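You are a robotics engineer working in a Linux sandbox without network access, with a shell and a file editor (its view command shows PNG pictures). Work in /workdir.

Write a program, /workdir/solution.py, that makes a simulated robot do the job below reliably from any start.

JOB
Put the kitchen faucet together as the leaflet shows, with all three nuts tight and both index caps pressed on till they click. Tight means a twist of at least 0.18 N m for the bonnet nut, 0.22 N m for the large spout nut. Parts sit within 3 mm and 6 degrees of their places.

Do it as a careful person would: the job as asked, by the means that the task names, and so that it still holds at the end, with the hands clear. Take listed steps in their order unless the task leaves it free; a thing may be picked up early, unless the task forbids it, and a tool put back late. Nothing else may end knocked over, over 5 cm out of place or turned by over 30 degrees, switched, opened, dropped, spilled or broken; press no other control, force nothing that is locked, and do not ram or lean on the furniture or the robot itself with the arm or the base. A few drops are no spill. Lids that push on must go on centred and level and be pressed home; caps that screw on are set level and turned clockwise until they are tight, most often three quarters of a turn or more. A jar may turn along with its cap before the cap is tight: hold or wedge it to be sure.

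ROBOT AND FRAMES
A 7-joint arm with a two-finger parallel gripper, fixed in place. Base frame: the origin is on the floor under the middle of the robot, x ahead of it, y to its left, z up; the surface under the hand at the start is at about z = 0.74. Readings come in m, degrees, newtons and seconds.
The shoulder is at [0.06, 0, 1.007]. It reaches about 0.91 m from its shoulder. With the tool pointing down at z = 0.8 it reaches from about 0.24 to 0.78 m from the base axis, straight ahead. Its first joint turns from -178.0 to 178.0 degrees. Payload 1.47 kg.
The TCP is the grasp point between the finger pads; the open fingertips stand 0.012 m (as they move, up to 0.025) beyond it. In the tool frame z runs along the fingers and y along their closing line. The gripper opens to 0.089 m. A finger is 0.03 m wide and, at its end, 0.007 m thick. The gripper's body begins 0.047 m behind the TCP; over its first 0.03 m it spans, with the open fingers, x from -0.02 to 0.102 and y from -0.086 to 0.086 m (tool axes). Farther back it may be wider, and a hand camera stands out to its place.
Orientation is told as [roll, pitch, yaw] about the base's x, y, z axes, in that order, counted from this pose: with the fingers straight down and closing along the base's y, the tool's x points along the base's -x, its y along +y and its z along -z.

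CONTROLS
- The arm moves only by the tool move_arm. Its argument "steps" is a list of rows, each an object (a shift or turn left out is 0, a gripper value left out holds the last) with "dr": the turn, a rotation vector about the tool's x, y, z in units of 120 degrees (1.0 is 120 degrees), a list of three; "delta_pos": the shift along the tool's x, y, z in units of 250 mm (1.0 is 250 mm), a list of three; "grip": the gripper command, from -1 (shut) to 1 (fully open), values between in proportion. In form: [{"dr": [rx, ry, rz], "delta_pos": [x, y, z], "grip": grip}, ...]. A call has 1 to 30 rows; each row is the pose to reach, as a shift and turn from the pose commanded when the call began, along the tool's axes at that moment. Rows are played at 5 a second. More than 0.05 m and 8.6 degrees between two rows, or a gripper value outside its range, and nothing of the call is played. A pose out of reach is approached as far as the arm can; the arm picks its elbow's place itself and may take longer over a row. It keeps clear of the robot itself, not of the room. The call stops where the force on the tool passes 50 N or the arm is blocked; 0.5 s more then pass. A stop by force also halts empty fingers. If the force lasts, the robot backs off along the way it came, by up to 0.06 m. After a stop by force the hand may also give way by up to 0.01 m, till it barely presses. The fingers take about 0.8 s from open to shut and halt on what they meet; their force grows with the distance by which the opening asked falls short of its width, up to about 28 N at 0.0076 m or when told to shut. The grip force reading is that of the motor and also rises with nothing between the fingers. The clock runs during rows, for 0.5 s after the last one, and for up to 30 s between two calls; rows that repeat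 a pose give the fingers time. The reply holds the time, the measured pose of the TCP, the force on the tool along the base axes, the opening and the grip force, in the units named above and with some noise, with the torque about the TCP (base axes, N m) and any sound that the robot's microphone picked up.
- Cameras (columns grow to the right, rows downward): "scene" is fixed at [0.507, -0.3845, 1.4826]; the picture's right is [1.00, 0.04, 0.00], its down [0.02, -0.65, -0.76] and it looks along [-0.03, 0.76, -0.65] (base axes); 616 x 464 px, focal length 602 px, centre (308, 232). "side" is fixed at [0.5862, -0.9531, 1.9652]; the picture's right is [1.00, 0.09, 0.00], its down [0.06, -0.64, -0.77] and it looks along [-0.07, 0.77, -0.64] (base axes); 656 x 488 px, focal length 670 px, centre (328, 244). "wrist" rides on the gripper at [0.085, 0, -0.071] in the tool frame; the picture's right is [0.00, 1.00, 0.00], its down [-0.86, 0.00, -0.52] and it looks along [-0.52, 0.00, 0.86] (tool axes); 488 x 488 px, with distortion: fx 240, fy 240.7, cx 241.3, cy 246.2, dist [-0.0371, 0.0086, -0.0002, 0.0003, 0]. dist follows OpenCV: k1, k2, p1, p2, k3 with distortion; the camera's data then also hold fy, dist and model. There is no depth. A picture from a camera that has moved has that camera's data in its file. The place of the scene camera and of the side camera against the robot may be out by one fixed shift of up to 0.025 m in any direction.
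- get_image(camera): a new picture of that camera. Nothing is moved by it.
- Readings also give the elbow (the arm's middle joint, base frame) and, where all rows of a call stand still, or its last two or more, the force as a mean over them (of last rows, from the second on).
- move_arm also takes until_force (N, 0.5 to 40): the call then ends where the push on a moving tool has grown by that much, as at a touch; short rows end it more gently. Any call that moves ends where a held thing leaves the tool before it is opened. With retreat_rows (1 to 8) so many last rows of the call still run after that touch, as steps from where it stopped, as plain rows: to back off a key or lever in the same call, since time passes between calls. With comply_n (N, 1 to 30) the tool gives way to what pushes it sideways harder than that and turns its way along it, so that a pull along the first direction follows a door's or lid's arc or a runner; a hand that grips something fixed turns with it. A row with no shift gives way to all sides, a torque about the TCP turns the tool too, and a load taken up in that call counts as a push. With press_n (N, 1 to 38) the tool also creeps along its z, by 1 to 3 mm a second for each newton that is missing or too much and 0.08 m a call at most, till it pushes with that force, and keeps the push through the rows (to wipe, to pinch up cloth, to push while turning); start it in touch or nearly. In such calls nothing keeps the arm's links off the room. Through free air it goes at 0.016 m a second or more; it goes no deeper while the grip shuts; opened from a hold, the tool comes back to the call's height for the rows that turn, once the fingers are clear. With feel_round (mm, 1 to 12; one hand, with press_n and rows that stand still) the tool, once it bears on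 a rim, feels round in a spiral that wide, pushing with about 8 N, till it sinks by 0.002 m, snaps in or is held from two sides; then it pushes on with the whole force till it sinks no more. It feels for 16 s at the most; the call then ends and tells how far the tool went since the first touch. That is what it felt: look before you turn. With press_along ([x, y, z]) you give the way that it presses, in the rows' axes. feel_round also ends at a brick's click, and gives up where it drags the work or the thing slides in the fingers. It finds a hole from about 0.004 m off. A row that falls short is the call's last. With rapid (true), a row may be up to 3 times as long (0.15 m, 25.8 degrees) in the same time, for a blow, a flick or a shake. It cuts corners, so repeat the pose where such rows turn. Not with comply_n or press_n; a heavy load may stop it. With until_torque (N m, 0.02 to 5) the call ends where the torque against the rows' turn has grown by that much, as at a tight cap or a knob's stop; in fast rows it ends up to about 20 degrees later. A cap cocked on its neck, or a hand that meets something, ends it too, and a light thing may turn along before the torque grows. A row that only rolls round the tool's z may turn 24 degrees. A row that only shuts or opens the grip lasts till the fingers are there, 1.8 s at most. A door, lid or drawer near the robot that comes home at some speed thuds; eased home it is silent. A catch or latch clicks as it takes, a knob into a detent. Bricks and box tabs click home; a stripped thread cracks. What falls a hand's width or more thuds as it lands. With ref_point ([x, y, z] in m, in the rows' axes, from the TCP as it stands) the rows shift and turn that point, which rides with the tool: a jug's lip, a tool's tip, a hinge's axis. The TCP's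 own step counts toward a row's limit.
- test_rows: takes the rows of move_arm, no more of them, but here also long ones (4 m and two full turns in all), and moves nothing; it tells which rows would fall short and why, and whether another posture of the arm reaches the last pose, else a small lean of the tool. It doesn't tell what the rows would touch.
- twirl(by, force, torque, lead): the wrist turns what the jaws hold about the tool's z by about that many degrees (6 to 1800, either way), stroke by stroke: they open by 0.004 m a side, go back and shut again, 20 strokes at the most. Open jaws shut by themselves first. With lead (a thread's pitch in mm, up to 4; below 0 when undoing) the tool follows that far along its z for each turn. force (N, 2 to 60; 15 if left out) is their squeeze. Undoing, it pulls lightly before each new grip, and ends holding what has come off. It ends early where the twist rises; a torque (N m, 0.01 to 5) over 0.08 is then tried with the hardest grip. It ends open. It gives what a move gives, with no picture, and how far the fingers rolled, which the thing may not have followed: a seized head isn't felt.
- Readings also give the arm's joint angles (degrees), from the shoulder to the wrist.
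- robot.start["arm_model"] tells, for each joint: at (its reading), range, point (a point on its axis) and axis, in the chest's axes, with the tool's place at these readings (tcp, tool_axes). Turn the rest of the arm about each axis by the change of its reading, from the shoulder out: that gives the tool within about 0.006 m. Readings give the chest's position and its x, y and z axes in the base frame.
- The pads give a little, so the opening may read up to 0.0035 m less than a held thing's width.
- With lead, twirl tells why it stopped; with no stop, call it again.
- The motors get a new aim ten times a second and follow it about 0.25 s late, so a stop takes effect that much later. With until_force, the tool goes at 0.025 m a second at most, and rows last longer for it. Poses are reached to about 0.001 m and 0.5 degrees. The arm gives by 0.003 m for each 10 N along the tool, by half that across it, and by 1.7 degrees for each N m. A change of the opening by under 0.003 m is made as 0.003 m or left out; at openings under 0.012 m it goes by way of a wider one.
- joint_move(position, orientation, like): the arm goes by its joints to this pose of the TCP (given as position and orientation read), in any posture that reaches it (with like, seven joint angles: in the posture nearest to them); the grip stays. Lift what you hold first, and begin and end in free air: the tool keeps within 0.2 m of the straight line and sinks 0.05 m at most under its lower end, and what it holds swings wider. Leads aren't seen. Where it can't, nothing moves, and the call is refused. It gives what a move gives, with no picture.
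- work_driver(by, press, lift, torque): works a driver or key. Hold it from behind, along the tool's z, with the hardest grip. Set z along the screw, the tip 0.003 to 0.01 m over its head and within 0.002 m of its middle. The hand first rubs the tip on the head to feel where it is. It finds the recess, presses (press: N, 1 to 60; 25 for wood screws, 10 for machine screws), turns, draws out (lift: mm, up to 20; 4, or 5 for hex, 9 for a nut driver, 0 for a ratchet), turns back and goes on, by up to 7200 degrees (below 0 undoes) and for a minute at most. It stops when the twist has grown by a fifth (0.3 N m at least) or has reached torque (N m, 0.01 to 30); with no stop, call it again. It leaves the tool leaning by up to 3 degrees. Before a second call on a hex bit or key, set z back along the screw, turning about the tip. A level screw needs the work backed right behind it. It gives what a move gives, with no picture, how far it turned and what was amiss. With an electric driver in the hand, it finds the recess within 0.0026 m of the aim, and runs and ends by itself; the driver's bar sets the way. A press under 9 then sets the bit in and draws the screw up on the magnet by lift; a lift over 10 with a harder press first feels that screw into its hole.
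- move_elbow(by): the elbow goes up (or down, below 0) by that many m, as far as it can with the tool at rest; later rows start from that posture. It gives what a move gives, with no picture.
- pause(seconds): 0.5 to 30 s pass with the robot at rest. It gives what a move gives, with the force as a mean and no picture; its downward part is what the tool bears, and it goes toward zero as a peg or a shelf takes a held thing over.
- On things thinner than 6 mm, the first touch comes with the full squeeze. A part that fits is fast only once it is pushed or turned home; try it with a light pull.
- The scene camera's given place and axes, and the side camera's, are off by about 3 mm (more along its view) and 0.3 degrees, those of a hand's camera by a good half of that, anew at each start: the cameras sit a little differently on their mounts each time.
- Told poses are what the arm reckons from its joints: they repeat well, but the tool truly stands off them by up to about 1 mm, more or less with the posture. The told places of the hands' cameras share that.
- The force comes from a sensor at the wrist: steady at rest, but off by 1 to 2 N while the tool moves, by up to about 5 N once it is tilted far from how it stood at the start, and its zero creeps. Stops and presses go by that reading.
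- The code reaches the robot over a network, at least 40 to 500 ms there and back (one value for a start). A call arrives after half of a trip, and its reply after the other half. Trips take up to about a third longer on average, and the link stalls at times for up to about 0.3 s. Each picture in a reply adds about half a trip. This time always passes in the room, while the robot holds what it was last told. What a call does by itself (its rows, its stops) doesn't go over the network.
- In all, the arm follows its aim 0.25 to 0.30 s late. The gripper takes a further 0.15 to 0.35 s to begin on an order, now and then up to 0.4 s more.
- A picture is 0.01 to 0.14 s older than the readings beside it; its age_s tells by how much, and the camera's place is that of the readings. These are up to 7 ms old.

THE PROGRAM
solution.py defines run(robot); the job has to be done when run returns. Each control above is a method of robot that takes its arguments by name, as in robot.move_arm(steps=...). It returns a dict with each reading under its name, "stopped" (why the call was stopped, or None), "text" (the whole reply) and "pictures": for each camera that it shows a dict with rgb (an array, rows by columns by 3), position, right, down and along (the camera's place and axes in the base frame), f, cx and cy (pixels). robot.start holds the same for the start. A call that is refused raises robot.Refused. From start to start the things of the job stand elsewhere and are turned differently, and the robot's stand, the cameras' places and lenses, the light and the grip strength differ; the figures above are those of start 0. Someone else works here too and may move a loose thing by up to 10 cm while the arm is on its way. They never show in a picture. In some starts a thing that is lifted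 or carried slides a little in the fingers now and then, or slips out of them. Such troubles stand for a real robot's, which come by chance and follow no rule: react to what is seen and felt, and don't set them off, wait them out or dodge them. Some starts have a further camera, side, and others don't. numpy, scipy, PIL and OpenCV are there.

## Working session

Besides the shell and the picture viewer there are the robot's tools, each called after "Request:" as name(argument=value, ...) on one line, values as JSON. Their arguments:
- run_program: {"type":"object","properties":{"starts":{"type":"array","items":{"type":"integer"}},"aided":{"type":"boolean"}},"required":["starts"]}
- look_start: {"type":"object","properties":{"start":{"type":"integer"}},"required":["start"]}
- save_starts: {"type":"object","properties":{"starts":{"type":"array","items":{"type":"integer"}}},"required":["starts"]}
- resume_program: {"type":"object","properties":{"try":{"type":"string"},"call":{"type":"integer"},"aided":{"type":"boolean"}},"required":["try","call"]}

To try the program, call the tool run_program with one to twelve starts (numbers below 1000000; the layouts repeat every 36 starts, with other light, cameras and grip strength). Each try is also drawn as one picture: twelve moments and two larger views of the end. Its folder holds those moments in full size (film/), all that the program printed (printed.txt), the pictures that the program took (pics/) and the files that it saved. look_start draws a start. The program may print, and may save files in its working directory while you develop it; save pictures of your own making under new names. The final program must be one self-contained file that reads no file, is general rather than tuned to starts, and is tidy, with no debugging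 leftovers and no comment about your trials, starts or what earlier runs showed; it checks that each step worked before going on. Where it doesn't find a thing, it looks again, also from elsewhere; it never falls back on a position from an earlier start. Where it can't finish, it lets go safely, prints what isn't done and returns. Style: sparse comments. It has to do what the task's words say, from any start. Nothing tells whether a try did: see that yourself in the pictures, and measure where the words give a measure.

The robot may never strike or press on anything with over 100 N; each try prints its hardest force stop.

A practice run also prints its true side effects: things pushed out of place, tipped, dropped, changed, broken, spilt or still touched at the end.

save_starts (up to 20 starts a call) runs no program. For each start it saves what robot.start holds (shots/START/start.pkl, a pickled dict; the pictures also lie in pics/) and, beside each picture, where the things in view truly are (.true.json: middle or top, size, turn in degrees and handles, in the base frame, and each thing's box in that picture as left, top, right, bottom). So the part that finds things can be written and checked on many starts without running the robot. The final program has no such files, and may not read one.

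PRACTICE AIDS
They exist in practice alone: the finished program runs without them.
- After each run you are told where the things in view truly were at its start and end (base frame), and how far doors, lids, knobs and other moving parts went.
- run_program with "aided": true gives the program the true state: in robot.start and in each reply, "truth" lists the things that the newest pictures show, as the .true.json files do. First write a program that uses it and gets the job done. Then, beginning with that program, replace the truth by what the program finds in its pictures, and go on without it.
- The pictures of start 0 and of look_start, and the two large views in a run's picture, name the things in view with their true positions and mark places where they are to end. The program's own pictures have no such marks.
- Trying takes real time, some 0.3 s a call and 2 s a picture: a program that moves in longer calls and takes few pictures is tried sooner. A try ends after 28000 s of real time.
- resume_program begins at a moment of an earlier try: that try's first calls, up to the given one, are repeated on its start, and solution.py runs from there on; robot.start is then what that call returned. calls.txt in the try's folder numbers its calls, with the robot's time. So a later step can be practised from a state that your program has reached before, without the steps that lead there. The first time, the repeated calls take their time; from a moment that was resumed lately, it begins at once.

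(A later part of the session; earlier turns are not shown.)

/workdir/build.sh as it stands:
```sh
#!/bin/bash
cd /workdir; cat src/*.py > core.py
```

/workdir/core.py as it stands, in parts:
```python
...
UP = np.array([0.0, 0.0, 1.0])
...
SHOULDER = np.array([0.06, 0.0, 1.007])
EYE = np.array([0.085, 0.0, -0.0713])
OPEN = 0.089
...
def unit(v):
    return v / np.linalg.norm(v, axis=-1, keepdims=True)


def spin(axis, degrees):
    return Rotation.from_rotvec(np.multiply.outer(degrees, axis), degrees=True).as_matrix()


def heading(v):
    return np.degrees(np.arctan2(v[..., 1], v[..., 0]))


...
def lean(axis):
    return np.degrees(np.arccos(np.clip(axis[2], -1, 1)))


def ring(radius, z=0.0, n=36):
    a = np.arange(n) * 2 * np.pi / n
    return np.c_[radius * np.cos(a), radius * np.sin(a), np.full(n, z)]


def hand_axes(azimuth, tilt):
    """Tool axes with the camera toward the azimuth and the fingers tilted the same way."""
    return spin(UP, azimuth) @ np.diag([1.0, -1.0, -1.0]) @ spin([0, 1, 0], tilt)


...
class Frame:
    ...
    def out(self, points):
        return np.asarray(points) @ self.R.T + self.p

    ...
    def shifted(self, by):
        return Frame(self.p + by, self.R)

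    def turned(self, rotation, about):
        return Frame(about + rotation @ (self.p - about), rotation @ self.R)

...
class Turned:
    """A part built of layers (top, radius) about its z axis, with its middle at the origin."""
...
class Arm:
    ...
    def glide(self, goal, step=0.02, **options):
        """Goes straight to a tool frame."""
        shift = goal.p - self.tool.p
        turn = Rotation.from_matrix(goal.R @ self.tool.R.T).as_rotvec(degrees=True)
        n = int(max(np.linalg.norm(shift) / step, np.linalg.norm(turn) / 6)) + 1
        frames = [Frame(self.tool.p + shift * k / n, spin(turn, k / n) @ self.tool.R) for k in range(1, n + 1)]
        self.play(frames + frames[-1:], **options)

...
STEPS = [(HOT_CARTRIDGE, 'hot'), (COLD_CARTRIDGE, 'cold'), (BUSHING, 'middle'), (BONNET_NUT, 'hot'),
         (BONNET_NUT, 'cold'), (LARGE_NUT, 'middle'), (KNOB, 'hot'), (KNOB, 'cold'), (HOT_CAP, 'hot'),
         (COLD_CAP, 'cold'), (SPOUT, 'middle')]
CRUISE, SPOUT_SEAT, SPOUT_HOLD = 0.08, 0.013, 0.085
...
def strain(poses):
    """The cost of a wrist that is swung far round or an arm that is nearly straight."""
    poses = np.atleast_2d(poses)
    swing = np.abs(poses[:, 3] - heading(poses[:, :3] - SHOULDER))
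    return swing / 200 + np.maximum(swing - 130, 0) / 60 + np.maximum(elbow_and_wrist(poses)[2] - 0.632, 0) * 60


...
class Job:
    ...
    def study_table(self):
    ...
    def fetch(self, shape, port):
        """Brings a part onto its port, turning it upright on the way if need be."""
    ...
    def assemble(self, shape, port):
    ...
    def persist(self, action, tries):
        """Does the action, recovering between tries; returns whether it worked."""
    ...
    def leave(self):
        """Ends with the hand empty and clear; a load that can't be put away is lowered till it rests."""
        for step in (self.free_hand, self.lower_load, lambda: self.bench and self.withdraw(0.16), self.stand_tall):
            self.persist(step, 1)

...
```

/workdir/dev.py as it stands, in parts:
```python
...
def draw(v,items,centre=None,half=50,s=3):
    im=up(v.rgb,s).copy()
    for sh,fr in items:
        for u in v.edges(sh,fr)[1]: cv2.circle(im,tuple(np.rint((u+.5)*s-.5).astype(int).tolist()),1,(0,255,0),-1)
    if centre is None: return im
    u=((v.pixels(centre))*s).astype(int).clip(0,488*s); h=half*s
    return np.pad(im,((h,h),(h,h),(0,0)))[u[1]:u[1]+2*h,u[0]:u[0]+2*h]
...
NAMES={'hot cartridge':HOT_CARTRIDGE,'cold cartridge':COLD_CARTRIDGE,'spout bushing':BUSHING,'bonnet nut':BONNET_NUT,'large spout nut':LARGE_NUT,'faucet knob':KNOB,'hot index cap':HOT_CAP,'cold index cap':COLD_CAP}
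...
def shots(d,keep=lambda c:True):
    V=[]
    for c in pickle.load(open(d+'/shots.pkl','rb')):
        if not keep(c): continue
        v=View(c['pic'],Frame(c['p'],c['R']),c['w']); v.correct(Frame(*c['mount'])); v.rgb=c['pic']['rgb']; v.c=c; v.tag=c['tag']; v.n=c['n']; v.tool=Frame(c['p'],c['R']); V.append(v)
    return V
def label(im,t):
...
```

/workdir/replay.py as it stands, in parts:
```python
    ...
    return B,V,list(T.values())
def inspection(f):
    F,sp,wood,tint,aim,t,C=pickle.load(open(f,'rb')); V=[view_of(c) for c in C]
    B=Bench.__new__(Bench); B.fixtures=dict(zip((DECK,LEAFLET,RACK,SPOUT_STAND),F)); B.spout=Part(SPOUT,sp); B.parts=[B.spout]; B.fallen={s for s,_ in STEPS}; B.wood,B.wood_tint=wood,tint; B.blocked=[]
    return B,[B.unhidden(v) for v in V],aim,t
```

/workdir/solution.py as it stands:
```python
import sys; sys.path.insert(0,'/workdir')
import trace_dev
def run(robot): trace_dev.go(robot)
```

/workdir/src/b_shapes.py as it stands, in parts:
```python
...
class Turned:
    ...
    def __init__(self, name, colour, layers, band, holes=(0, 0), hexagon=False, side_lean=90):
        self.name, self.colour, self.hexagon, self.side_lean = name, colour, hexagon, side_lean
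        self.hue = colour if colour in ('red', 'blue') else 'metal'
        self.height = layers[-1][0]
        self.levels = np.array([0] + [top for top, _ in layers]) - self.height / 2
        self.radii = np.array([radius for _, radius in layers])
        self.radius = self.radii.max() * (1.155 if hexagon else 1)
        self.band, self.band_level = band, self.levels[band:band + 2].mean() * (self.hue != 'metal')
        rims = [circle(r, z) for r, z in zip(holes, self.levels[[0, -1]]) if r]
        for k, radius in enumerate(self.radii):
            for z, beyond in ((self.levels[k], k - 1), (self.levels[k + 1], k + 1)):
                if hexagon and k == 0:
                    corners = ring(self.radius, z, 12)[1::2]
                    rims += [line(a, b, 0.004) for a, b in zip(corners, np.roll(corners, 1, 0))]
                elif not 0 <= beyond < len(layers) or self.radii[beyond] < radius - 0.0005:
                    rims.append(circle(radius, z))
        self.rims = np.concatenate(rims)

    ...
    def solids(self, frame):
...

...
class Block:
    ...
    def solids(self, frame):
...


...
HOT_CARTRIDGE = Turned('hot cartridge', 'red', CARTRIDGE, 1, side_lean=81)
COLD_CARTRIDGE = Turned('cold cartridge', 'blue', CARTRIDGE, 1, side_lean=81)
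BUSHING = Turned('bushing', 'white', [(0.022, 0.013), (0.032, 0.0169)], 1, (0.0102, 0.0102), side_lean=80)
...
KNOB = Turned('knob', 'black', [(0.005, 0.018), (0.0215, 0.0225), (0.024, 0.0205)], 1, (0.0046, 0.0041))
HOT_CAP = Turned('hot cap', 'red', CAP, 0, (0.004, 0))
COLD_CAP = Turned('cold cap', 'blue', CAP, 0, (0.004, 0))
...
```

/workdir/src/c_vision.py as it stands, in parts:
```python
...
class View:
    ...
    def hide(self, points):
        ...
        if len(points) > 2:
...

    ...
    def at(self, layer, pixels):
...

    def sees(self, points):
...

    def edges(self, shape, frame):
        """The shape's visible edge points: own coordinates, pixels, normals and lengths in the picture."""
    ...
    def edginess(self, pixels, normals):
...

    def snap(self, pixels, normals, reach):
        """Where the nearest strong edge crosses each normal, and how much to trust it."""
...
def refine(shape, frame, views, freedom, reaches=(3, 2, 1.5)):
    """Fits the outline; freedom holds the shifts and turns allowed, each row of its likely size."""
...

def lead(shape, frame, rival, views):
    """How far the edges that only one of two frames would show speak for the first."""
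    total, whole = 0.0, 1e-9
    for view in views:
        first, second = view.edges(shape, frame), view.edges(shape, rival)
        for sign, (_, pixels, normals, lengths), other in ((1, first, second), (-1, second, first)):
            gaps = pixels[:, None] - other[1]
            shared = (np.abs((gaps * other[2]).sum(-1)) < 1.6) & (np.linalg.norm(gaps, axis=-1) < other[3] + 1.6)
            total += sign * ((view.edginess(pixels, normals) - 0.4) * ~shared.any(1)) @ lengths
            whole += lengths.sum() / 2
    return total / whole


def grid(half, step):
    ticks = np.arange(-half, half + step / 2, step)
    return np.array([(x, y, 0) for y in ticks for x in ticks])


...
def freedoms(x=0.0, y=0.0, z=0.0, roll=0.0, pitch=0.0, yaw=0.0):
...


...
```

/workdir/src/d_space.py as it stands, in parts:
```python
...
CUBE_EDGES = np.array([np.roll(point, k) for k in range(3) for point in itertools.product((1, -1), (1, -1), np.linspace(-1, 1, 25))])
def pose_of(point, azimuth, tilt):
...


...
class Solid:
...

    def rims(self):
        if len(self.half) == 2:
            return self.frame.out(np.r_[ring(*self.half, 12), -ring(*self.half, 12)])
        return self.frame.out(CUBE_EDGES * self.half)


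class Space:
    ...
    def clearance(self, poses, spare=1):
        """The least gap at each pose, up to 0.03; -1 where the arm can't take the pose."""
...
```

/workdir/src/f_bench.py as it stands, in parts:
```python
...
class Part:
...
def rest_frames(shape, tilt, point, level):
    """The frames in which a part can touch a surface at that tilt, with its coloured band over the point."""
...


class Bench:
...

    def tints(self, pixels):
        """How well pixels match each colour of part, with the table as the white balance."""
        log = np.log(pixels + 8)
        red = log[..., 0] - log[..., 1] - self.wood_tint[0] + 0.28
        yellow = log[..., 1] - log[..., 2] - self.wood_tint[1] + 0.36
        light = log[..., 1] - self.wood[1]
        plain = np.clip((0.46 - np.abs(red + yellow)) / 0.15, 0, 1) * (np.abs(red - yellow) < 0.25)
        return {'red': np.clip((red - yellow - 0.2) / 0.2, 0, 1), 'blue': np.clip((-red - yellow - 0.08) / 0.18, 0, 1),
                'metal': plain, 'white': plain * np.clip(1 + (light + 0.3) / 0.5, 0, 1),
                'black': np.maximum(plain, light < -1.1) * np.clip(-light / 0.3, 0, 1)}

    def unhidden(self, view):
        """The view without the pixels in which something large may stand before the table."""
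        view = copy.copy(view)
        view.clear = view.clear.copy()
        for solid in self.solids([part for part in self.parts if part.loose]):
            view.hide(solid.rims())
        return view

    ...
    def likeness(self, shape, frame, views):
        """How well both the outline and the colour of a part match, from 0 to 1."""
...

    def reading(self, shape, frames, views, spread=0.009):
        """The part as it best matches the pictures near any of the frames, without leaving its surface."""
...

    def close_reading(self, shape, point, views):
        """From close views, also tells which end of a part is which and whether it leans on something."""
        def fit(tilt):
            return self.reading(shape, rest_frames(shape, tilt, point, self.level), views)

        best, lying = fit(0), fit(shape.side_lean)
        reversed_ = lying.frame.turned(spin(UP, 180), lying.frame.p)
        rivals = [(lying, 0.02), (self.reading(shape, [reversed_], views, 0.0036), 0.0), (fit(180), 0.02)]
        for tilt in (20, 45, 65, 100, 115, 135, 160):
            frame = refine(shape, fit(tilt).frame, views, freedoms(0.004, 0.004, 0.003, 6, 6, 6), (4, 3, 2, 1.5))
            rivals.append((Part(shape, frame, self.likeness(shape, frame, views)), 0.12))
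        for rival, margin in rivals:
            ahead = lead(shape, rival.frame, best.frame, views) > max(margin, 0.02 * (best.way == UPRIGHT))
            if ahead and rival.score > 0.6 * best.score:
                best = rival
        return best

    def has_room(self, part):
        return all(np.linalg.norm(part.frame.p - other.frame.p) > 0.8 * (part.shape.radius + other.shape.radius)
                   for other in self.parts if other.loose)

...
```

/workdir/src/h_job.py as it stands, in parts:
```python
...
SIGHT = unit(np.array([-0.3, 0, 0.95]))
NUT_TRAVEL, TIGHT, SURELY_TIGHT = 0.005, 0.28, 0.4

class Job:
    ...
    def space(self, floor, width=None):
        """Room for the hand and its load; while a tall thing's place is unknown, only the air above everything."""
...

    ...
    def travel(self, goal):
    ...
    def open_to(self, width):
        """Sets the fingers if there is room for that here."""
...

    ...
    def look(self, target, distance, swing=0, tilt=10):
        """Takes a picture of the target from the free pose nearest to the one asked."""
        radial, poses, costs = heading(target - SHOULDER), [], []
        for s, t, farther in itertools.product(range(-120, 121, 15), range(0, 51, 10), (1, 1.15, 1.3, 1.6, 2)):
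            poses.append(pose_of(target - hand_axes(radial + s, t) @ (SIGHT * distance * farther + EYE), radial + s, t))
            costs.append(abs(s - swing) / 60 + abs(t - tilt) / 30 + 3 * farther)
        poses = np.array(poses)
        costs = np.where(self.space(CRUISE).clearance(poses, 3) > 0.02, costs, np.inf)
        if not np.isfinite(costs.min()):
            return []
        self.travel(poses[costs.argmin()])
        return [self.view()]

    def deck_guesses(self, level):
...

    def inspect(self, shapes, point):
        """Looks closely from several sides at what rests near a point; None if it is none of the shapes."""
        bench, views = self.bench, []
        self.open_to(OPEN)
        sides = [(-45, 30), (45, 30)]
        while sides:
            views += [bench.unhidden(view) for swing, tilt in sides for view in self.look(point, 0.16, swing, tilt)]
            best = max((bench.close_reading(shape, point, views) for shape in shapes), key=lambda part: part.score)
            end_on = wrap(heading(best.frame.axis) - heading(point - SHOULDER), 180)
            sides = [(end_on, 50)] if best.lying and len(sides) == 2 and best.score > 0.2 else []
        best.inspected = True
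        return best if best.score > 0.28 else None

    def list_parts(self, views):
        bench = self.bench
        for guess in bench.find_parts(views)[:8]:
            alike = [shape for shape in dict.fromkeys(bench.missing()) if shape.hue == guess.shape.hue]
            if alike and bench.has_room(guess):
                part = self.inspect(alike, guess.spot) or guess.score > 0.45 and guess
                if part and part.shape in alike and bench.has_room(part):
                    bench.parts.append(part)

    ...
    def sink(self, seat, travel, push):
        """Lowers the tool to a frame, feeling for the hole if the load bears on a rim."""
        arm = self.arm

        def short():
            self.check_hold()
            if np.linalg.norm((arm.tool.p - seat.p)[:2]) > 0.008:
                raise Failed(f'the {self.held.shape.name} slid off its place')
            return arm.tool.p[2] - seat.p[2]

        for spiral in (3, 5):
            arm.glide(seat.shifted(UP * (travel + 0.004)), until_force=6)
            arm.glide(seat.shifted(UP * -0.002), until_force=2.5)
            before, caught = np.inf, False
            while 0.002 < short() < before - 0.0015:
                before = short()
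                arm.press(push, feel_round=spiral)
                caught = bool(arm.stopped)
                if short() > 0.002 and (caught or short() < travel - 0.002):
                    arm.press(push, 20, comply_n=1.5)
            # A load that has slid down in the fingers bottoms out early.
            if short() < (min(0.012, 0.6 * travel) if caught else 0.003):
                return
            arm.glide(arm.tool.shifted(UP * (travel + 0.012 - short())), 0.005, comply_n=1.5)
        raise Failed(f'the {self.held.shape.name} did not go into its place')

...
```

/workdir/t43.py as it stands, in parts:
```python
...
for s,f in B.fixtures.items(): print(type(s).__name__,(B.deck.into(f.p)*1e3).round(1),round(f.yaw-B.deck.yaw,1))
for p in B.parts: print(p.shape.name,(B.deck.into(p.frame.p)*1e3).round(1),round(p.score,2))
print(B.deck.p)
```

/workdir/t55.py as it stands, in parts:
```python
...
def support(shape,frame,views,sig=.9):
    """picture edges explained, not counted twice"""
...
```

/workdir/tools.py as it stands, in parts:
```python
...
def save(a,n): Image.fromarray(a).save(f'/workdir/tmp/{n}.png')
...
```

View /workdir/tmp/a.png

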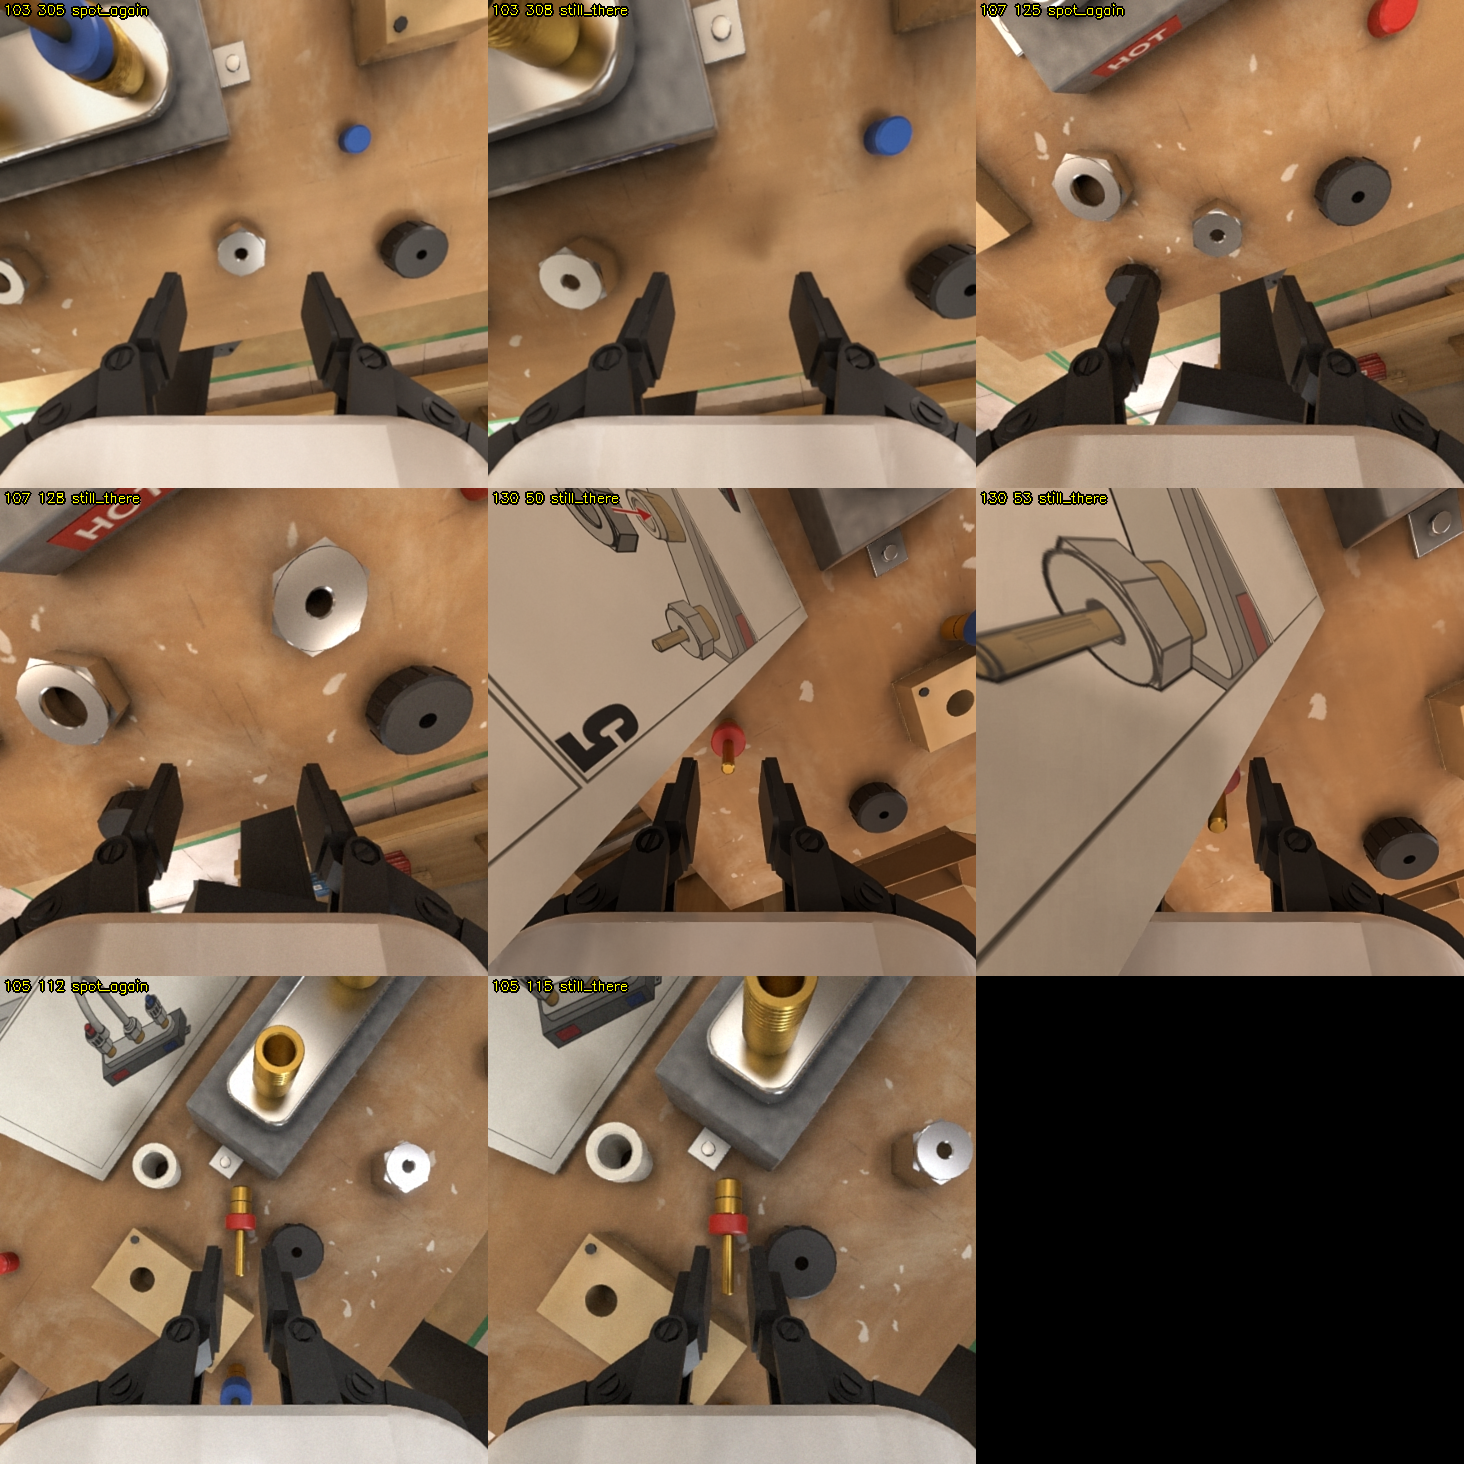

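```bash
cd /workdir && cat > t57.py <<'E'
from replay import *
ims=[]
for a in sys.argv[1:]:
    d,n=a.split(':'); N=[int(k) for k in n.split(',')]
    for v in shots('runs/'+d,keep=lambda c:c['n'] in N):
        c=v.c; items=[(DECK,Frame(*c['deck']))]
        if c['held']:
            sh=[s for s,_ in STEPS if s.name==c['held']][0]; f=v.tool@Frame(*c['in_hand']); items.append((sh,f)); print(d,v.n,'held at',f.p,'in hand',c['in_hand'][0],'deck',c['deck'][0])
        print('   ',[(t['name'],t['centre'],t['tilt']) for t in c['truth'] if np.linalg.norm((v.tool.p-t['centre'])[:2])<.03], v.tool.p)
        ims.append(label(draw(v,items,v.tool.out([0,0,.03]),70,3),'%s %d'%(d[-3:],v.n)))
save(tile(ims,3),'a')
E
python t57.py 024_start112:94,97,102 024_start113:97,100,105; grep -A22 "> recover #107" runs/024_start112/log.txt | head -0; awk '/> sink/{c++} c==4' runs/024_start112/log.txt | head -5 | cut -c1-150;  awk '/> sink/{c++} c==4' runs/024_start113/log.txt | head -5 | cut -c1-150
```

```text
    [('spout bushing', [0.102, 0.434, 0.756], 0)] [0.1021 0.4353 0.8071]
    [('spout bushing', [0.102, 0.434, 0.756], 0)] [0.1025 0.4347 0.7895]
024_start112 102 held at [0.3994 0.4007 0.8504] in hand [0.0005 0.     0.0323] deck [0.3997 0.4003 0.8194]
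    [('spout bushing', [0.399, 0.399, 0.849], 0)] [0.399  0.4002 0.8827]
    [('spout bushing', [0.404, 0.266, 0.756], 0)] [0.4066 0.2642 0.8067]
    [('spout bushing', [0.404, 0.266, 0.756], 0)] [0.4066 0.2654 0.7892]
024_start113 105 held at [0.6132 0.1867 0.8495] in hand [-0.0008  0.      0.0321] deck [0.6131 0.1862 0.8189]
    [('spout bushing', [0.611, 0.187, 0.849], 0)] [0.614  0.1869 0.8816]
        > sink #146 t293
147 move_arm 2 {'until_force': 6} t294.1 [0.3984 0.3984 0.871 ] [   0.1   -0.1 -130.4] F [-0.4  0.2  0.7] T [-0.03 -0.06  0.  ] w 0.0336 None []
148 move_arm 3 {'until_force': 2.5} t296.1 [0.399  0.3996 0.8451] [   0.1   -0.1 -130.4] F [-0.1  0.1  0.7] T [-0.01 -0.03  0.  ] w 0.0336 stopped in 
        > release #148 t296
149 move_arm 1 {} t297.3 [0.399  0.3996 0.8451] [   0.1   -0.1 -130.4] F [-0.3  0.   0.3] T [ 0.   -0.04  0.  ] w 0.0496 None []
        > sink #148 t295
149 move_arm 2 {'until_force': 6} t296.4 [0.6107 0.186  0.871 ] [   0.    -0.6 -161.5] F [ 0.  -0.2  0.2] T [0.03 0.   0.01] w 0.0331 None []
150 move_arm 3 {'until_force': 2.5} t298.4 [0.6113 0.1855 0.8448] [   0.1    0.  -161.5] F [-0.1 -0.1  0.6] T [ 0.03 -0.02  0.  ] w 0.0328 stopped in 
        > release #150 t298
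151 move_arm 1 {} t299.9 [0.6113 0.1855 0.8448] [   0.1    0.  -161.5] F [ 0.  -0.1  0.1] T [ 0.03 -0.01  0.  ] w 0.0493 None []
```

View /workdir/tmp/a.png

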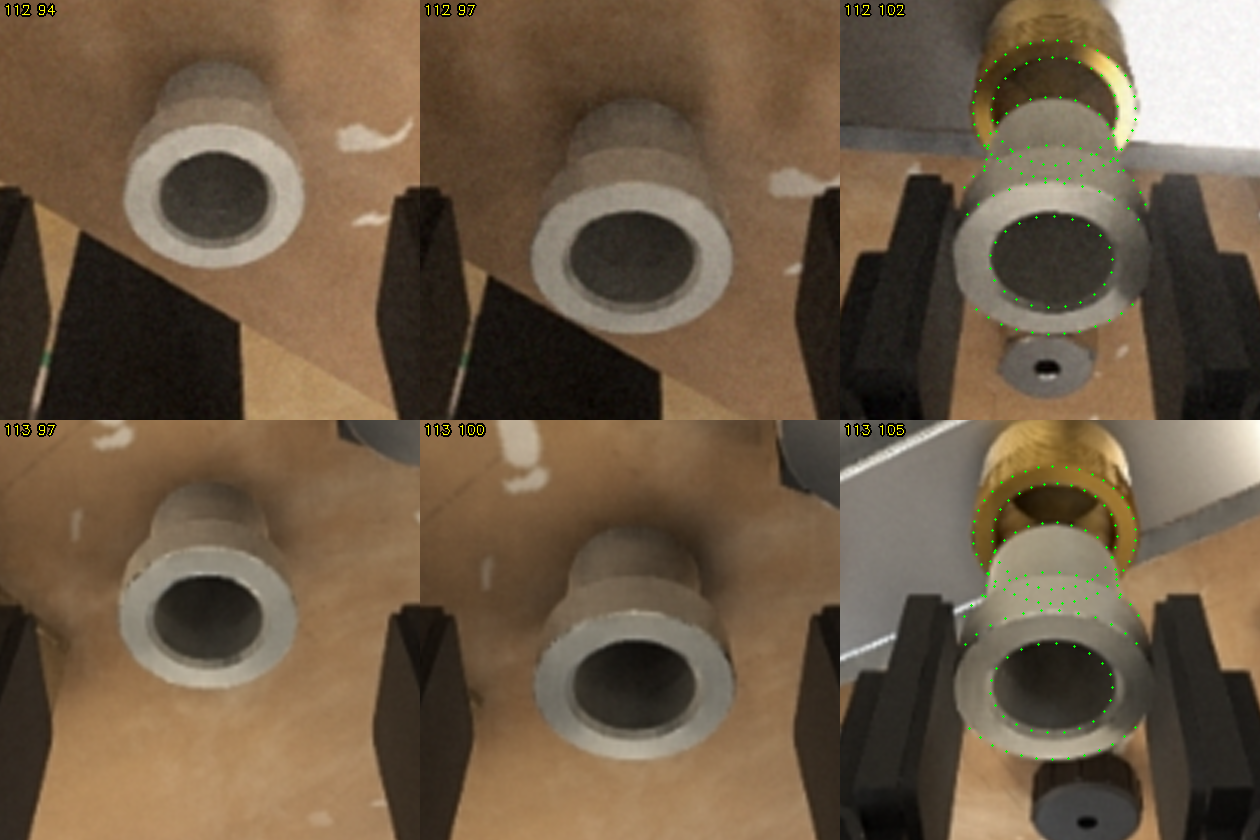

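```bash
cd /workdir && cat > t58.py <<'E'
import sys,re,collections
C=collections.defaultdict(collections.Counter)
for d in sys.argv[1:]:
    rows=open(d+'/log.txt').read().splitlines(); part=None; cur=None
    for r in rows+['  > end']:
        m=re.match(r'\s+> assemble (.*?) (hot|cold|middle) #',r)
        if cur is not None and re.match(r'\s+[>!]',r):
            C[part][cur+('!' if '!' in r[:14] else '')]+=1; cur=None
        if m: part=m[1].replace('hot ','').replace('cold ','')
        if '> sink' in r: cur=''
        elif cur is not None:
            if 'feel_round' in r: cur+='F' if 'None [' not in r else 'f'
            elif 'press_n' in r: cur+='p'
            elif "'until_force': 6" in r: cur+='d'
for k,v in C.items(): print(k,dict(v))
E
python t58.py runs/020_* runs/024_* runs/019_*
```

```text
cartridge {'dF': 61, 'dfp': 7, 'dFp': 2}
bushing {'d': 16, 'dFp': 3, 'dF': 11, 'dfpf!': 1, 'dfp!': 1, 'dfdF': 2, 'dfpF': 1, 'dffdfpFp!': 1, 'dfd': 1, 'dFpFpFp': 1}
bonnet nut {'df': 10, 'd': 11, 'dF': 20, 'dFpF': 1, 'dFpFp': 3, 'dFp': 5, 'dp': 14, 'dFpp': 1, 'dfp': 2}
large nut {'d': 14, 'dp': 10, 'dFp': 1, 'dfp': 1, 'dF': 6, 'df': 1}
knob {'d': 29, 'dF': 27, 'df': 9}
cap {'dF': 33, 'd': 23, 'dfdf!': 8}
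spout {'dp': 12, 'dfp': 8, 'dFp': 4, 'dfpfpdfpfp!': 1}
```

```bash
cd /workdir && python - <<'E'
p='src/c_vision.py'; s=open(p).read()
a=s.index('def lead('); b=s.index('def grid(')
s=s[:a]+'''def support(shape, frame, views):
    """The length of the edges in the pictures that the outline meets exactly, none counted twice."""
    total = 0.0
    for view in views:
        _, pixels, normals, lengths = view.edges(shape, frame)
        if len(pixels):
            found = view.snap(pixels, normals, 3)[0]
            met = lengths * np.exp(-((found - pixels) ** 2).sum(1) / 0.8)
            crowding = np.exp(-((found[:, None] - found) ** 2).sum(2) / 2.25) @ met / 2.66
            total += view.edginess(found, normals) @ (met / np.maximum(crowding, 1))
    return total


def hollowness(shape, frame, views):
    """Above 0 if a blind hole in a part's lower end shows as a dark spot, below 0 if it should and doesn't."""
    total = 0.0
    for view in views:
        facing = unit(frame.p - view.camera.p) @ frame.axis
        hole, rim = (frame.out(ring(share * shape.holes[0], -shape.height / 2, 12)) for share in (0.4, 1.6))
        if facing > 0.25 and view.sees(hole).all():
            inner, outer = (np.median(view.at(view.image, view.pixels(points)).sum(1)) + 1 for points in (hole, rim))
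            total += facing * np.clip((0.82 - inner / outer) / 0.15, -1, 1)
    return total if shape.holes[0] and not shape.holes[1] else 0.0


'''+s[b:]
open(p,'w').write(s)

p='src/b_shapes.py'; s=open(p).read()
s=s.replace("self.name, self.colour, self.hexagon, self.side_lean = name, colour, hexagon, side_lean","self.name, self.colour, self.holes, self.hexagon, self.side_lean = name, colour, holes, hexagon, side_lean")
open(p,'w').write(s)

p='src/f_bench.py'; s=open(p).read()
a=s.index('    def close_reading'); b=s.index('    def has_room')
s=s[:a]+'''    def close_reading(self, shape, point, views):
        """From close views, also tells which end of a part is which and whether it leans on something."""
        def fit(tilt):
            return self.reading(shape, rest_frames(shape, tilt, point, self.level), views).frame

        lying = fit(shape.side_lean)
        reversed_ = self.reading(shape, [lying.turned(spin(UP, 180), lying.p)], views, 0.0036).frame
        rivals = [(fit(0), 1.05), (fit(180), 1), (lying, 1), (reversed_, 1)]
        rivals += [(refine(shape, fit(tilt), views, freedoms(0.004, 0.004, 0.003, 6, 6, 6), (4, 3, 2, 1.5)), 0.8)
                   for tilt in (20, 45, 65, 100, 115, 135, 160)]
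        frame = max(rivals, key=lambda rival: rival[1] * support(shape, rival[0], views) + 25 * hollowness(shape, rival[0], views))[0]
        return Part(shape, frame, self.likeness(shape, frame, views))

'''+s[b:]
s=s.replace('''            view.hide(solid.rims())
''','''            view.hide(solid.rims(0.002))
''')
open(p,'w').write(s)

p='src/d_space.py'; s=open(p).read()
s=s.replace('''    def rims(self):
        if len(self.half) == 2:
            return self.frame.out(np.r_[ring(*self.half, 12), -ring(*self.half, 12)])
        return self.frame.out(CUBE_EDGES * self.half)
''','''    def rims(self, margin=0.0):
        half = self.half + margin
        return self.frame.out(np.r_[ring(*half, 12), -ring(*half, 12)] if len(half) == 2 else CUBE_EDGES * half)
''')
open(p,'w').write(s)

p='src/h_job.py'; s=open(p).read()
s=s.replace('''        poses = np.array(poses)
        costs = np.where(self.space(CRUISE).clearance(poses, 3) > 0.02, costs, np.inf)
        if not np.isfinite(costs.min()):
            return []
        self.travel(poses[costs.argmin()])
        return [self.view()]
''','''        return self.view_from(np.array(poses), costs)

    def peer(self, target, side):
        """Takes a close, slanting picture of the target with the camera toward that azimuth, as far as there is room."""
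        wanted, poses, rays = spin(UP, side) @ [0.62, 0, 0.78], [], []
        for azimuth, tilt, off, distance in itertools.product(range(0, 360, 15), range(0, 61, 10), (10, 24, 38), (0.17, 0.2, 0.24, 0.3, 0.38)):
            axes = hand_axes(azimuth, tilt)
            rays.append(axes @ spin([0, 1, 0], -off) @ UP * -distance)
            poses.append(pose_of(target + rays[-1] - axes @ EYE, azimuth, tilt))
        poses, rays = np.array(poses), np.array(rays)
        sights = target + np.linspace(0.08, 1, 24)[:, None, None] * rays
        hidden = np.min([solid.distance(sights).min(0) for solid in self.bench.tall_solids()], axis=0) < 0.008
        costs = 3 * np.linalg.norm(unit(rays) - wanted, axis=1) + 12 * np.linalg.norm(rays, axis=1) + 0.3 * strain(poses) + 3 * hidden
        return [self.bench.unhidden(view) for view in self.view_from(poses, costs)]

    def view_from(self, poses, costs):
        costs = np.where(self.space(CRUISE).clearance(poses, 3) > 0.02, costs, np.inf)
        if not np.isfinite(costs.min()):
            return []
        self.travel(poses[costs.argmin()])
        return [self.view()]
''')
a=s.index('    def inspect'); b=s.index('    def list_parts')
s=s[:a]+'''    def inspect(self, shapes, point):
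        """Looks closely from several sides at what rests near a point; None if it is none of the shapes."""
        def best_of(views):
            return max((self.bench.close_reading(shape, point, views) for shape in shapes), key=lambda part: part.score)

        self.open_to(OPEN)
        radial = heading(point - SHOULDER)
        views = self.peer(point, radial - 55) + self.peer(point, radial + 55)
        best = best_of(views)
        if best.lying and best.score > 0.2:
            best = best_of(views + self.peer(point, heading(best.frame.axis)) + self.peer(point, heading(-best.frame.axis)))
        best.inspected = True
        return best if best.score > 0.28 else None

'''+s[b:]
s=s.replace('''        for spiral in (3, 5):
            arm.glide(seat.shifted(UP * (travel + 0.004)), until_force=6)
            arm.glide(seat.shifted(UP * -0.002), until_force=2.5)
''','''        for spiral in (3, 5):
            # The bushing would tip in the fingers if dragged over the rim, so it first dabs for the hole.
            for aside in DABS if self.held.shape is BUSHING else DABS[:1]:
                arm.glide(seat.shifted(aside + UP * (travel + 0.004)), until_force=6)
                arm.glide(seat.shifted(aside - UP * 0.002), until_force=2.5)
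                if short() < travel - 0.003:
                    break
            if short() > travel - 0.003 and aside.any():
                arm.glide(seat.shifted(UP * (travel + 0.004)), until_force=6)
                arm.glide(seat, until_force=2.5)
''')
s=s.replace('''NUT_TRAVEL, TIGHT''','''DABS = np.r_[ring(0, 0, 1), ring(0.0012, 0, 6), ring(0.0022, 0, 9)]
NUT_TRAVEL, TIGHT''')
open(p,'w').write(s)

p='src/f_bench.py'; s=open(p).read()
s=s.replace('''    def tints(self''','''    def tall_solids(self):
        return self.solids([part for part in self.parts if part.loose])

    def tints(self''')
s=s.replace("for solid in self.solids([part for part in self.parts if part.loose]):\n            view.hide","for solid in self.tall_solids():\n            view.hide")
open(p,'w').write(s)
E
./build.sh; cat > t59.py <<'E'
from replay import *
ims=[]
for f in sorted(glob.glob('tmp/ins/'+sys.argv[1]+'*')):
    B,V,aim,t=inspection(f)
    if not t or (len(sys.argv)>2 and not eval(sys.argv[2])): continue
    sh=NAMES[t['name']]; pt=np.array(t['centre']); q=B.close_reading(sh,aim,V); e=np.linalg.norm(q.frame.p-pt)*1e3
    bad=abs(t['tilt']-lean(q.frame.axis))>12
    print(f[8:-4],'%-14s t%3d -> t%3d h%4d %.2f e%.0f n%d ho%.2f'%(sh.name,t['tilt'],lean(q.frame.axis),heading(q.frame.axis),q.score,e,len(V),hollowness(sh,q.frame,V)),'WRONG'*int(bad),flush=True)
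E
python t59.py 024 "t['tilt']>5 or 'nut' in t['name']"
```

```text
024_start102_0030 bonnet nut     t  0 -> t  0 h   0 0.48 e1 n2 ho0.00 
024_start103_0031 large nut      t  0 -> t  0 h   0 0.81 e2 n2 ho0.00 
024_start103_0327 bonnet nut     t  0 -> t  0 h   0 0.69 e2 n2 ho0.00 
024_start103_0676 knob           t 90 -> t 89 h 164 0.47 e2 n3 ho0.00 
024_start103_0804 cold cap       t 90 -> t 89 h 129 0.70 e2 n2 ho0.00 
024_start103_0839 cold cap       t 88 -> t 89 h 103 0.72 e2 n2 ho0.00 
024_start103_0875 cold cap       t 88 -> t 89 h 104 0.72 e2 n2 ho0.00 
024_start103_0910 cold cap       t 88 -> t 89 h 103 0.72 e2 n2 ho0.00 
024_start103_0946 cold cap       t 88 -> t 89 h 104 0.69 e3 n2 ho0.00 
024_start103_0982 cold cap       t 88 -> t 89 h 104 0.71 e2 n2 ho0.00 
024_start103_1017 cold cap       t 88 -> t 89 h -75 0.70 e2 n2 ho0.00 
024_start103_1052 cold cap       t 88 -> t 89 h -75 0.71 e2 n2 ho0.00 
024_start104_0034 bonnet nut     t  0 -> t  0 h   0 0.40 e2 n2 ho0.00 
024_start104_0039 bonnet nut     t  0 -> t  0 h   0 0.47 e1 n2 ho0.00 
024_start105_0030 bonnet nut     t  0 -> t  0 h   0 0.80 e3 n2 ho0.00 
024_start105_0104 hot cartridge  t 81 -> t 81 h 167 0.41 e3 n3 ho0.00 
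024_start105_0137 hot cartridge  t 81 -> t 81 h 171 0.42 e3 n3 ho0.00 
024_start106_0031 large nut      t  0 -> t  0 h   0 0.60 e4 n2 ho0.00 
024_start107_0030 cold cartridge t 81 -> t 71 h 136 0.56 e3 n3 ho0.00 
024_start107_0037 bonnet nut     t  0 -> t  0 h   0 0.72 e2 n2 ho0.00 
024_start107_0726 cold cap       t 90 -> t 89 h  13 0.75 e2 n2 ho0.00 
024_start107_0766 cold cap       t 90 -> t 89 h  11 0.77 e2 n2 ho0.00 
024_start107_0821 cold cap       t 90 -> t 89 h -84 0.77 e2 n3 ho0.00 
024_start107_0848 cold cap       t 90 -> t 89 h -26 0.84 e3 n3 ho0.00 
024_start107_0877 cold cap       t 90 -> t 89 h 153 0.77 e2 n3 ho0.00 
024_start107_0917 cold cap       t 88 -> t 89 h 123 0.76 e2 n2 ho0.00 
024_start107_0952 cold cap       t 88 -> t 89 h 124 0.75 e2 n2 ho0.00 
024_start107_0987 cold cap       t 88 -> t 89 h 125 0.74 e2 n2 ho0.00 
024_start107_1023 cold cap       t 88 -> t 89 h 124 0.74 e2 n2 ho0.00 
024_start107_1058 cold cap       t 88 -> t 89 h 126 0.76 e2 n2 ho0.00 
024_start113_0030 bonnet nut     t  0 -> t  0 h   0 0.85 e2 n2 ho0.00 
024_start130_0039 large nut      t  0 -> t  0 h   0 0.77 e2 n2 ho0.00 
```

```bash
cd /workdir && cat > t60.py <<'E'
from replay import *
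ims=[]
for f in ('024_start107_0030','024_start105_0104'):
    B,V,aim,t=inspection('tmp/ins/'+f+'.pkl'); sh=NAMES[t['name']]; pt=np.array(t['centre'])
    q=B.reading(sh,rest_frames(sh,sh.side_lean,aim,B.level),V); g=refine(sh,q.frame,V,freedoms(.004,.004,.003,6,6,6),(4,3,2,1.5))
    print(f,t,B.level,q.frame.p,support(sh,q.frame,V),g.p,lean(g.axis),support(sh,g,V))
    ims+=[draw(v,[(sh,q.frame)],pt,60,4) for v in V]
save(tile(ims,3),'a')
E
python t60.py
```

```text
024_start107_0030 {'name': 'cold cartridge', 'centre': [0.375, 0.561, 0.754], 'size': [0.026, 0.026, 0.074], 'yaw': 32.0, 'tilt': 81, 'foot_top_z': [0.731, 0.778]} 0.7410536407336225 [0.3767 0.5611 0.7555] 212.7656538032369 [0.3761 0.5619 0.7514] 85.20301352540994 244.26315845107615
024_start105_0104 {'name': 'hot cartridge', 'centre': [0.436, 0.439, 0.755], 'size': [0.026, 0.026, 0.074], 'yaw': -88.0, 'tilt': 81, 'foot_top_z': [0.731, 0.778]} 0.7422948668543123 [0.434  0.4391 0.7568] 168.26267351243987 [0.4342 0.4391 0.7523] 82.14395056632273 207.5568571599812
```

View /workdir/tmp/a.png

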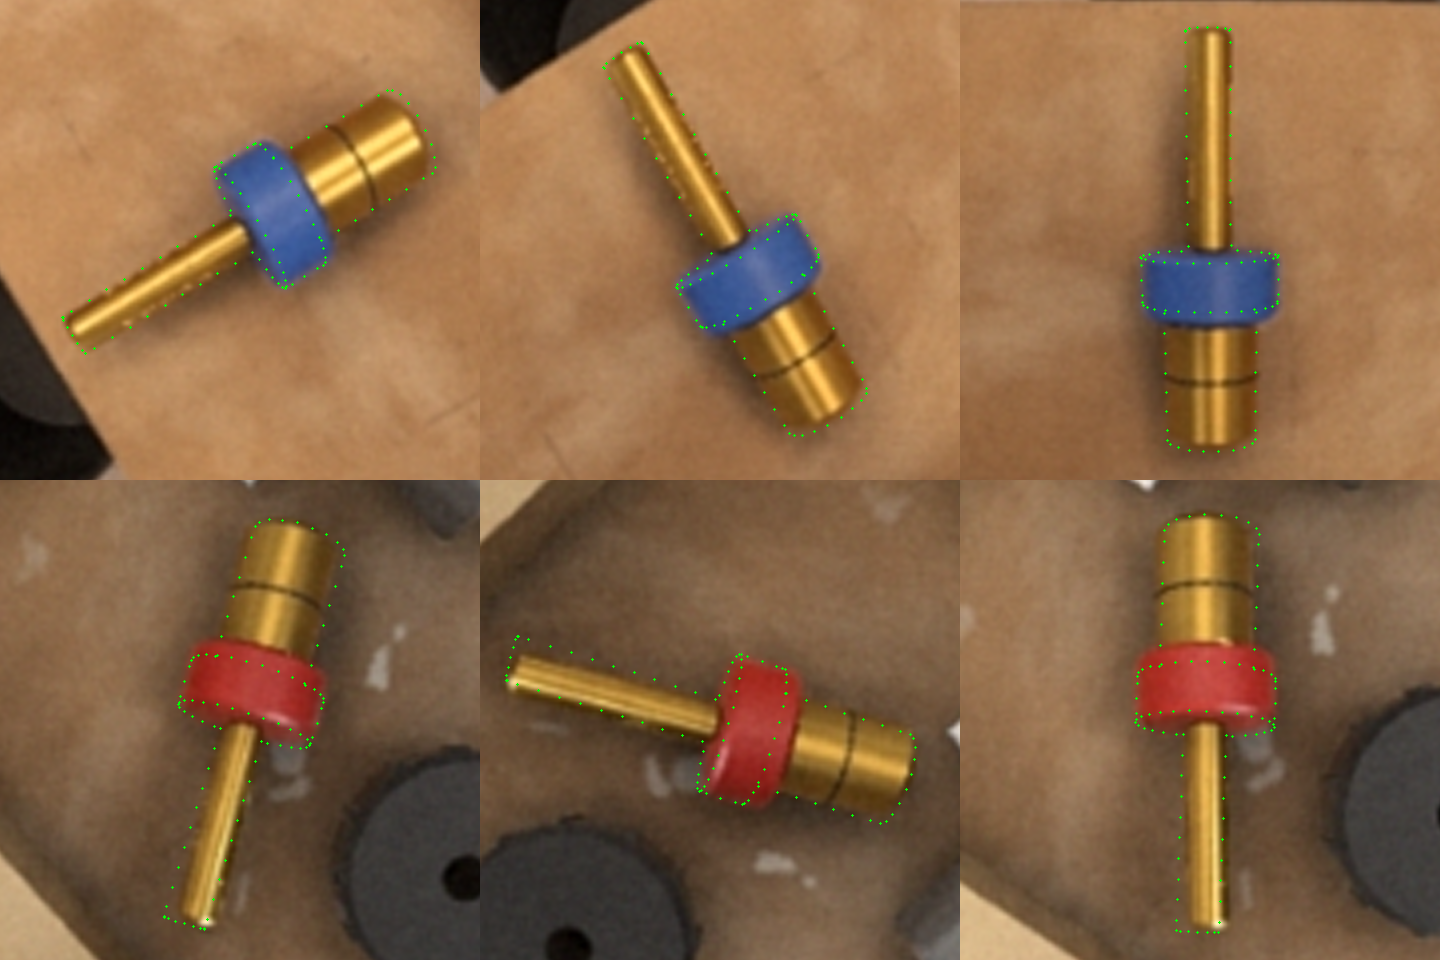

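```bash
cd /workdir && cat > t61.py <<'E'
from replay import *
D=[]
for f in ('024_start107_0030','024_start105_0104','024_start105_0137','024_start103_0066','024_start105_0065','024_start112_0030'):
    B,V,aim,t=inspection('tmp/ins/'+f+'.pkl'); D.append((B,V,aim,t))
for name,L in dict(old=[(0.027, 0.0088), (0.0355, 0.0129), (0.074, 0.004)],
   a=[(0.024, 0.0088), (0.0355, 0.0129), (0.074, 0.004)],b=[(0.0245, 0.0088), (0.0355, 0.0126), (0.074, 0.0038)],c=[(0.0245, 0.0085), (0.0355, 0.0126), (0.074, 0.0036)],
   d=[(0.025, 0.0086), (0.0355, 0.0128), (0.074, 0.0037)],e=[(0.0245, 0.0086), (0.035, 0.0128), (0.0735, 0.0037)],f=[(0.024, 0.0086), (0.036, 0.0126), (0.074, 0.0037)]).items():
    out=[]
    for B,V,aim,t in D:
        sh=Turned('c',NAMES[t['name']].colour,L,1,side_lean=81)
        q=B.reading(sh,rest_frames(sh,t['tilt'],aim,B.level),V); g=refine(sh,q.frame,V,freedoms(.004,.004,.003,6,6,6),(4,3,2,1.5))
        out.append('%.2f %3.0f/%3.0f z%+.1f t%2.0f'%(q.score,support(sh,q.frame,V),support(sh,g,V),(g.p-q.frame.p)[2]*1e3,lean(g.axis)))
    print(name[0],' | '.join(out))
print([round(d[0].level,4) for d in D])
E
python t61.py
```

```text
o 0.53 213/244 z-4.2 t85 | 0.41 168/208 z-4.5 t82 | 0.42 165/200 z-4.7 t83 | 0.58 131/148 z-2.0 t 0 | 0.69  96/106 z-1.1 t 1 | 0.58 119/139 z+0.1 t 1
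a 0.65 277/294 z-3.8 t84 | 0.50 185/241 z-4.7 t82 | 0.49 193/229 z-4.7 t83 | 0.57 132/142 z-1.9 t 0 | 0.68  92/103 z-1.1 t 1 | 0.58 120/132 z+0.5 t 1
b 0.66 273/276 z-1.8 t84 | 0.52 198/230 z-4.0 t79 | 0.51 203/215 z-4.1 t82 | 0.55 130/133 z-1.5 t 1 | 0.70  95/101 z+0.0 t 1 | 0.64 134/133 z+0.0 t 2
c 0.64 255/266 z-2.7 t84 | 0.54 219/246 z-3.4 t80 | 0.52 213/226 z-3.3 t82 | 0.54 129/136 z-1.7 t 1 | 0.70  98/103 z-0.1 t 1 | 0.64 140/139 z+0.3 t 0
d 0.63 251/246 z-4.1 t84 | 0.51 197/234 z-3.8 t78 | 0.50 192/216 z-3.7 t82 | 0.56 133/140 z-1.8 t 1 | 0.71  96/104 z-0.8 t 1 | 0.63 135/135 z+0.1 t 1
e 0.64 260/253 z-3.8 t84 | 0.52 198/237 z-2.9 t79 | 0.51 210/220 z-2.9 t83 | 0.56 133/141 z-1.4 t 1 | 0.71  99/104 z-0.5 t 1 | 0.63 133/134 z-0.5 t 1
f 0.66 275/269 z-3.1 t84 | 0.54 230/260 z-3.8 t80 | 0.53 215/226 z-3.8 t81 | 0.55 129/137 z-1.8 t 1 | 0.70  96/102 z-0.3 t 1 | 0.64 139/136 z-0.3 t 1
[np.float64(0.7411), np.float64(0.7423), np.float64(0.7423), np.float64(0.7404), np.float64(0.7423), np.float64(0.7414)]
```

```bash
cd /workdir && sed -i 's/^CARTRIDGE = .*/CARTRIDGE = [(0.024, 0.0086), (0.036, 0.0127), (0.074, 0.0038)]/' src/b_shapes.py && python - <<'E'
p='src/f_bench.py'; s=open(p).read()
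s=s.replace('''        lying = fit(shape.side_lean)
''','''        def worth(frame, trust):
            frame = refine(shape, frame, views, freedoms(0.002, 0.002, 0.0015, yaw=3), (2, 1.5))
            return trust * support(shape, frame, views) + 25 * hollowness(shape, frame, views)

        lying = fit(shape.side_lean)
''')
s=s.replace("frame = max(rivals, key=lambda rival: rival[1] * support(shape, rival[0], views) + 25 * hollowness(shape, rival[0], views))[0]","frame = max(rivals, key=lambda rival: worth(*rival))[0]")
open(p,'w').write(s)
p='trace_dev.py'; s=open(p).read()
s+='''
def dropjob(job):
    """the whole job, with most parts let go once somewhere on the way"""
    spy=job.robot; rng=np.random.default_rng(int(abs(spy.start['pictures']['scene']['position'][0])*1e6)); job.study_table(); job.persist(job.clear_ways,4); B=job.bench; lost=set()
    for shape,port in STEPS[:-1]:
        if (port,'base') in lost and shape in(KNOB,HOT_CAP,COLD_CAP): continue
        L=[p for p in B.parts if p.shape is shape and p.loose]
        n=min([np.linalg.norm((p.frame.p-B.port(port))[:2]) for p in L]+[.4])/.02
        spy.drop=int(rng.uniform(2,9+n)) if rng.uniform()<(.5 if shape.hexagon else .8) else None; t0=spy.n; print('--',shape.name,port,spy.drop,end=': ')
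        if shape.hexagon and rng.uniform()<.8: act=lambda:[p for p in B.parts if (p.shape,p.port)==(shape,port)] or job.fetch(shape,port)
        else: act=lambda:job.assemble(shape,port)
        ok=job.persist(act,5); spy.drop=None; print('ok' if ok else 'FAILED',spy.n-t0)
        if not ok:
            job.persist(job.free_hand,1); B.parts=[p for p in B.parts if p.frame or p is B.spout]
            if shape in(HOT_CARTRIDGE,COLD_CARTRIDGE,KNOB) : lost.add((port,'base'))
        for p in B.parts:
            if ok and p.port==port and p.shape is shape and shape.hexagon and not p.turned: lost.add((port,'loose'))
    job.leave()
'''
s=s.replace("if shape.hexagon and rng.uniform()<.8: act=lambda:[p for p in B.parts if (p.shape,p.port)==(shape,port)] or job.fetch(shape,port)\n        else: act=","act=")
s=s.replace("""        for p in B.parts:
            if ok and p.port==port and p.shape is shape and shape.hexagon and not p.turned: lost.add((port,'loose'))
""","")
open(p,'w').write(s)
E
./build.sh; python t59.py 024 "t['tilt']>5" | grep -c . ; python t59.py 024 "t['tilt']>5 and 'cap' not in t['name']"; sed -i 's/trace_dev.go(robot)/trace_dev.go(robot,trace_dev.dropjob)/' solution.py; cat solution.py
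```

```text
22
024_start103_0676 knob           t 90 -> t 89 h 164 0.47 e2 n3 ho0.00 
024_start105_0104 hot cartridge  t 81 -> t 81 h 170 0.54 e3 n3 ho0.00 
024_start105_0137 hot cartridge  t 81 -> t 81 h 170 0.53 e3 n3 ho0.00 
024_start107_0030 cold cartridge t 81 -> t 81 h 135 0.66 e2 n3 ho0.00 
import sys; sys.path.insert(0,'/workdir')
import trace_dev
def run(robot): trace_dev.go(robot,trace_dev.dropjob)
```

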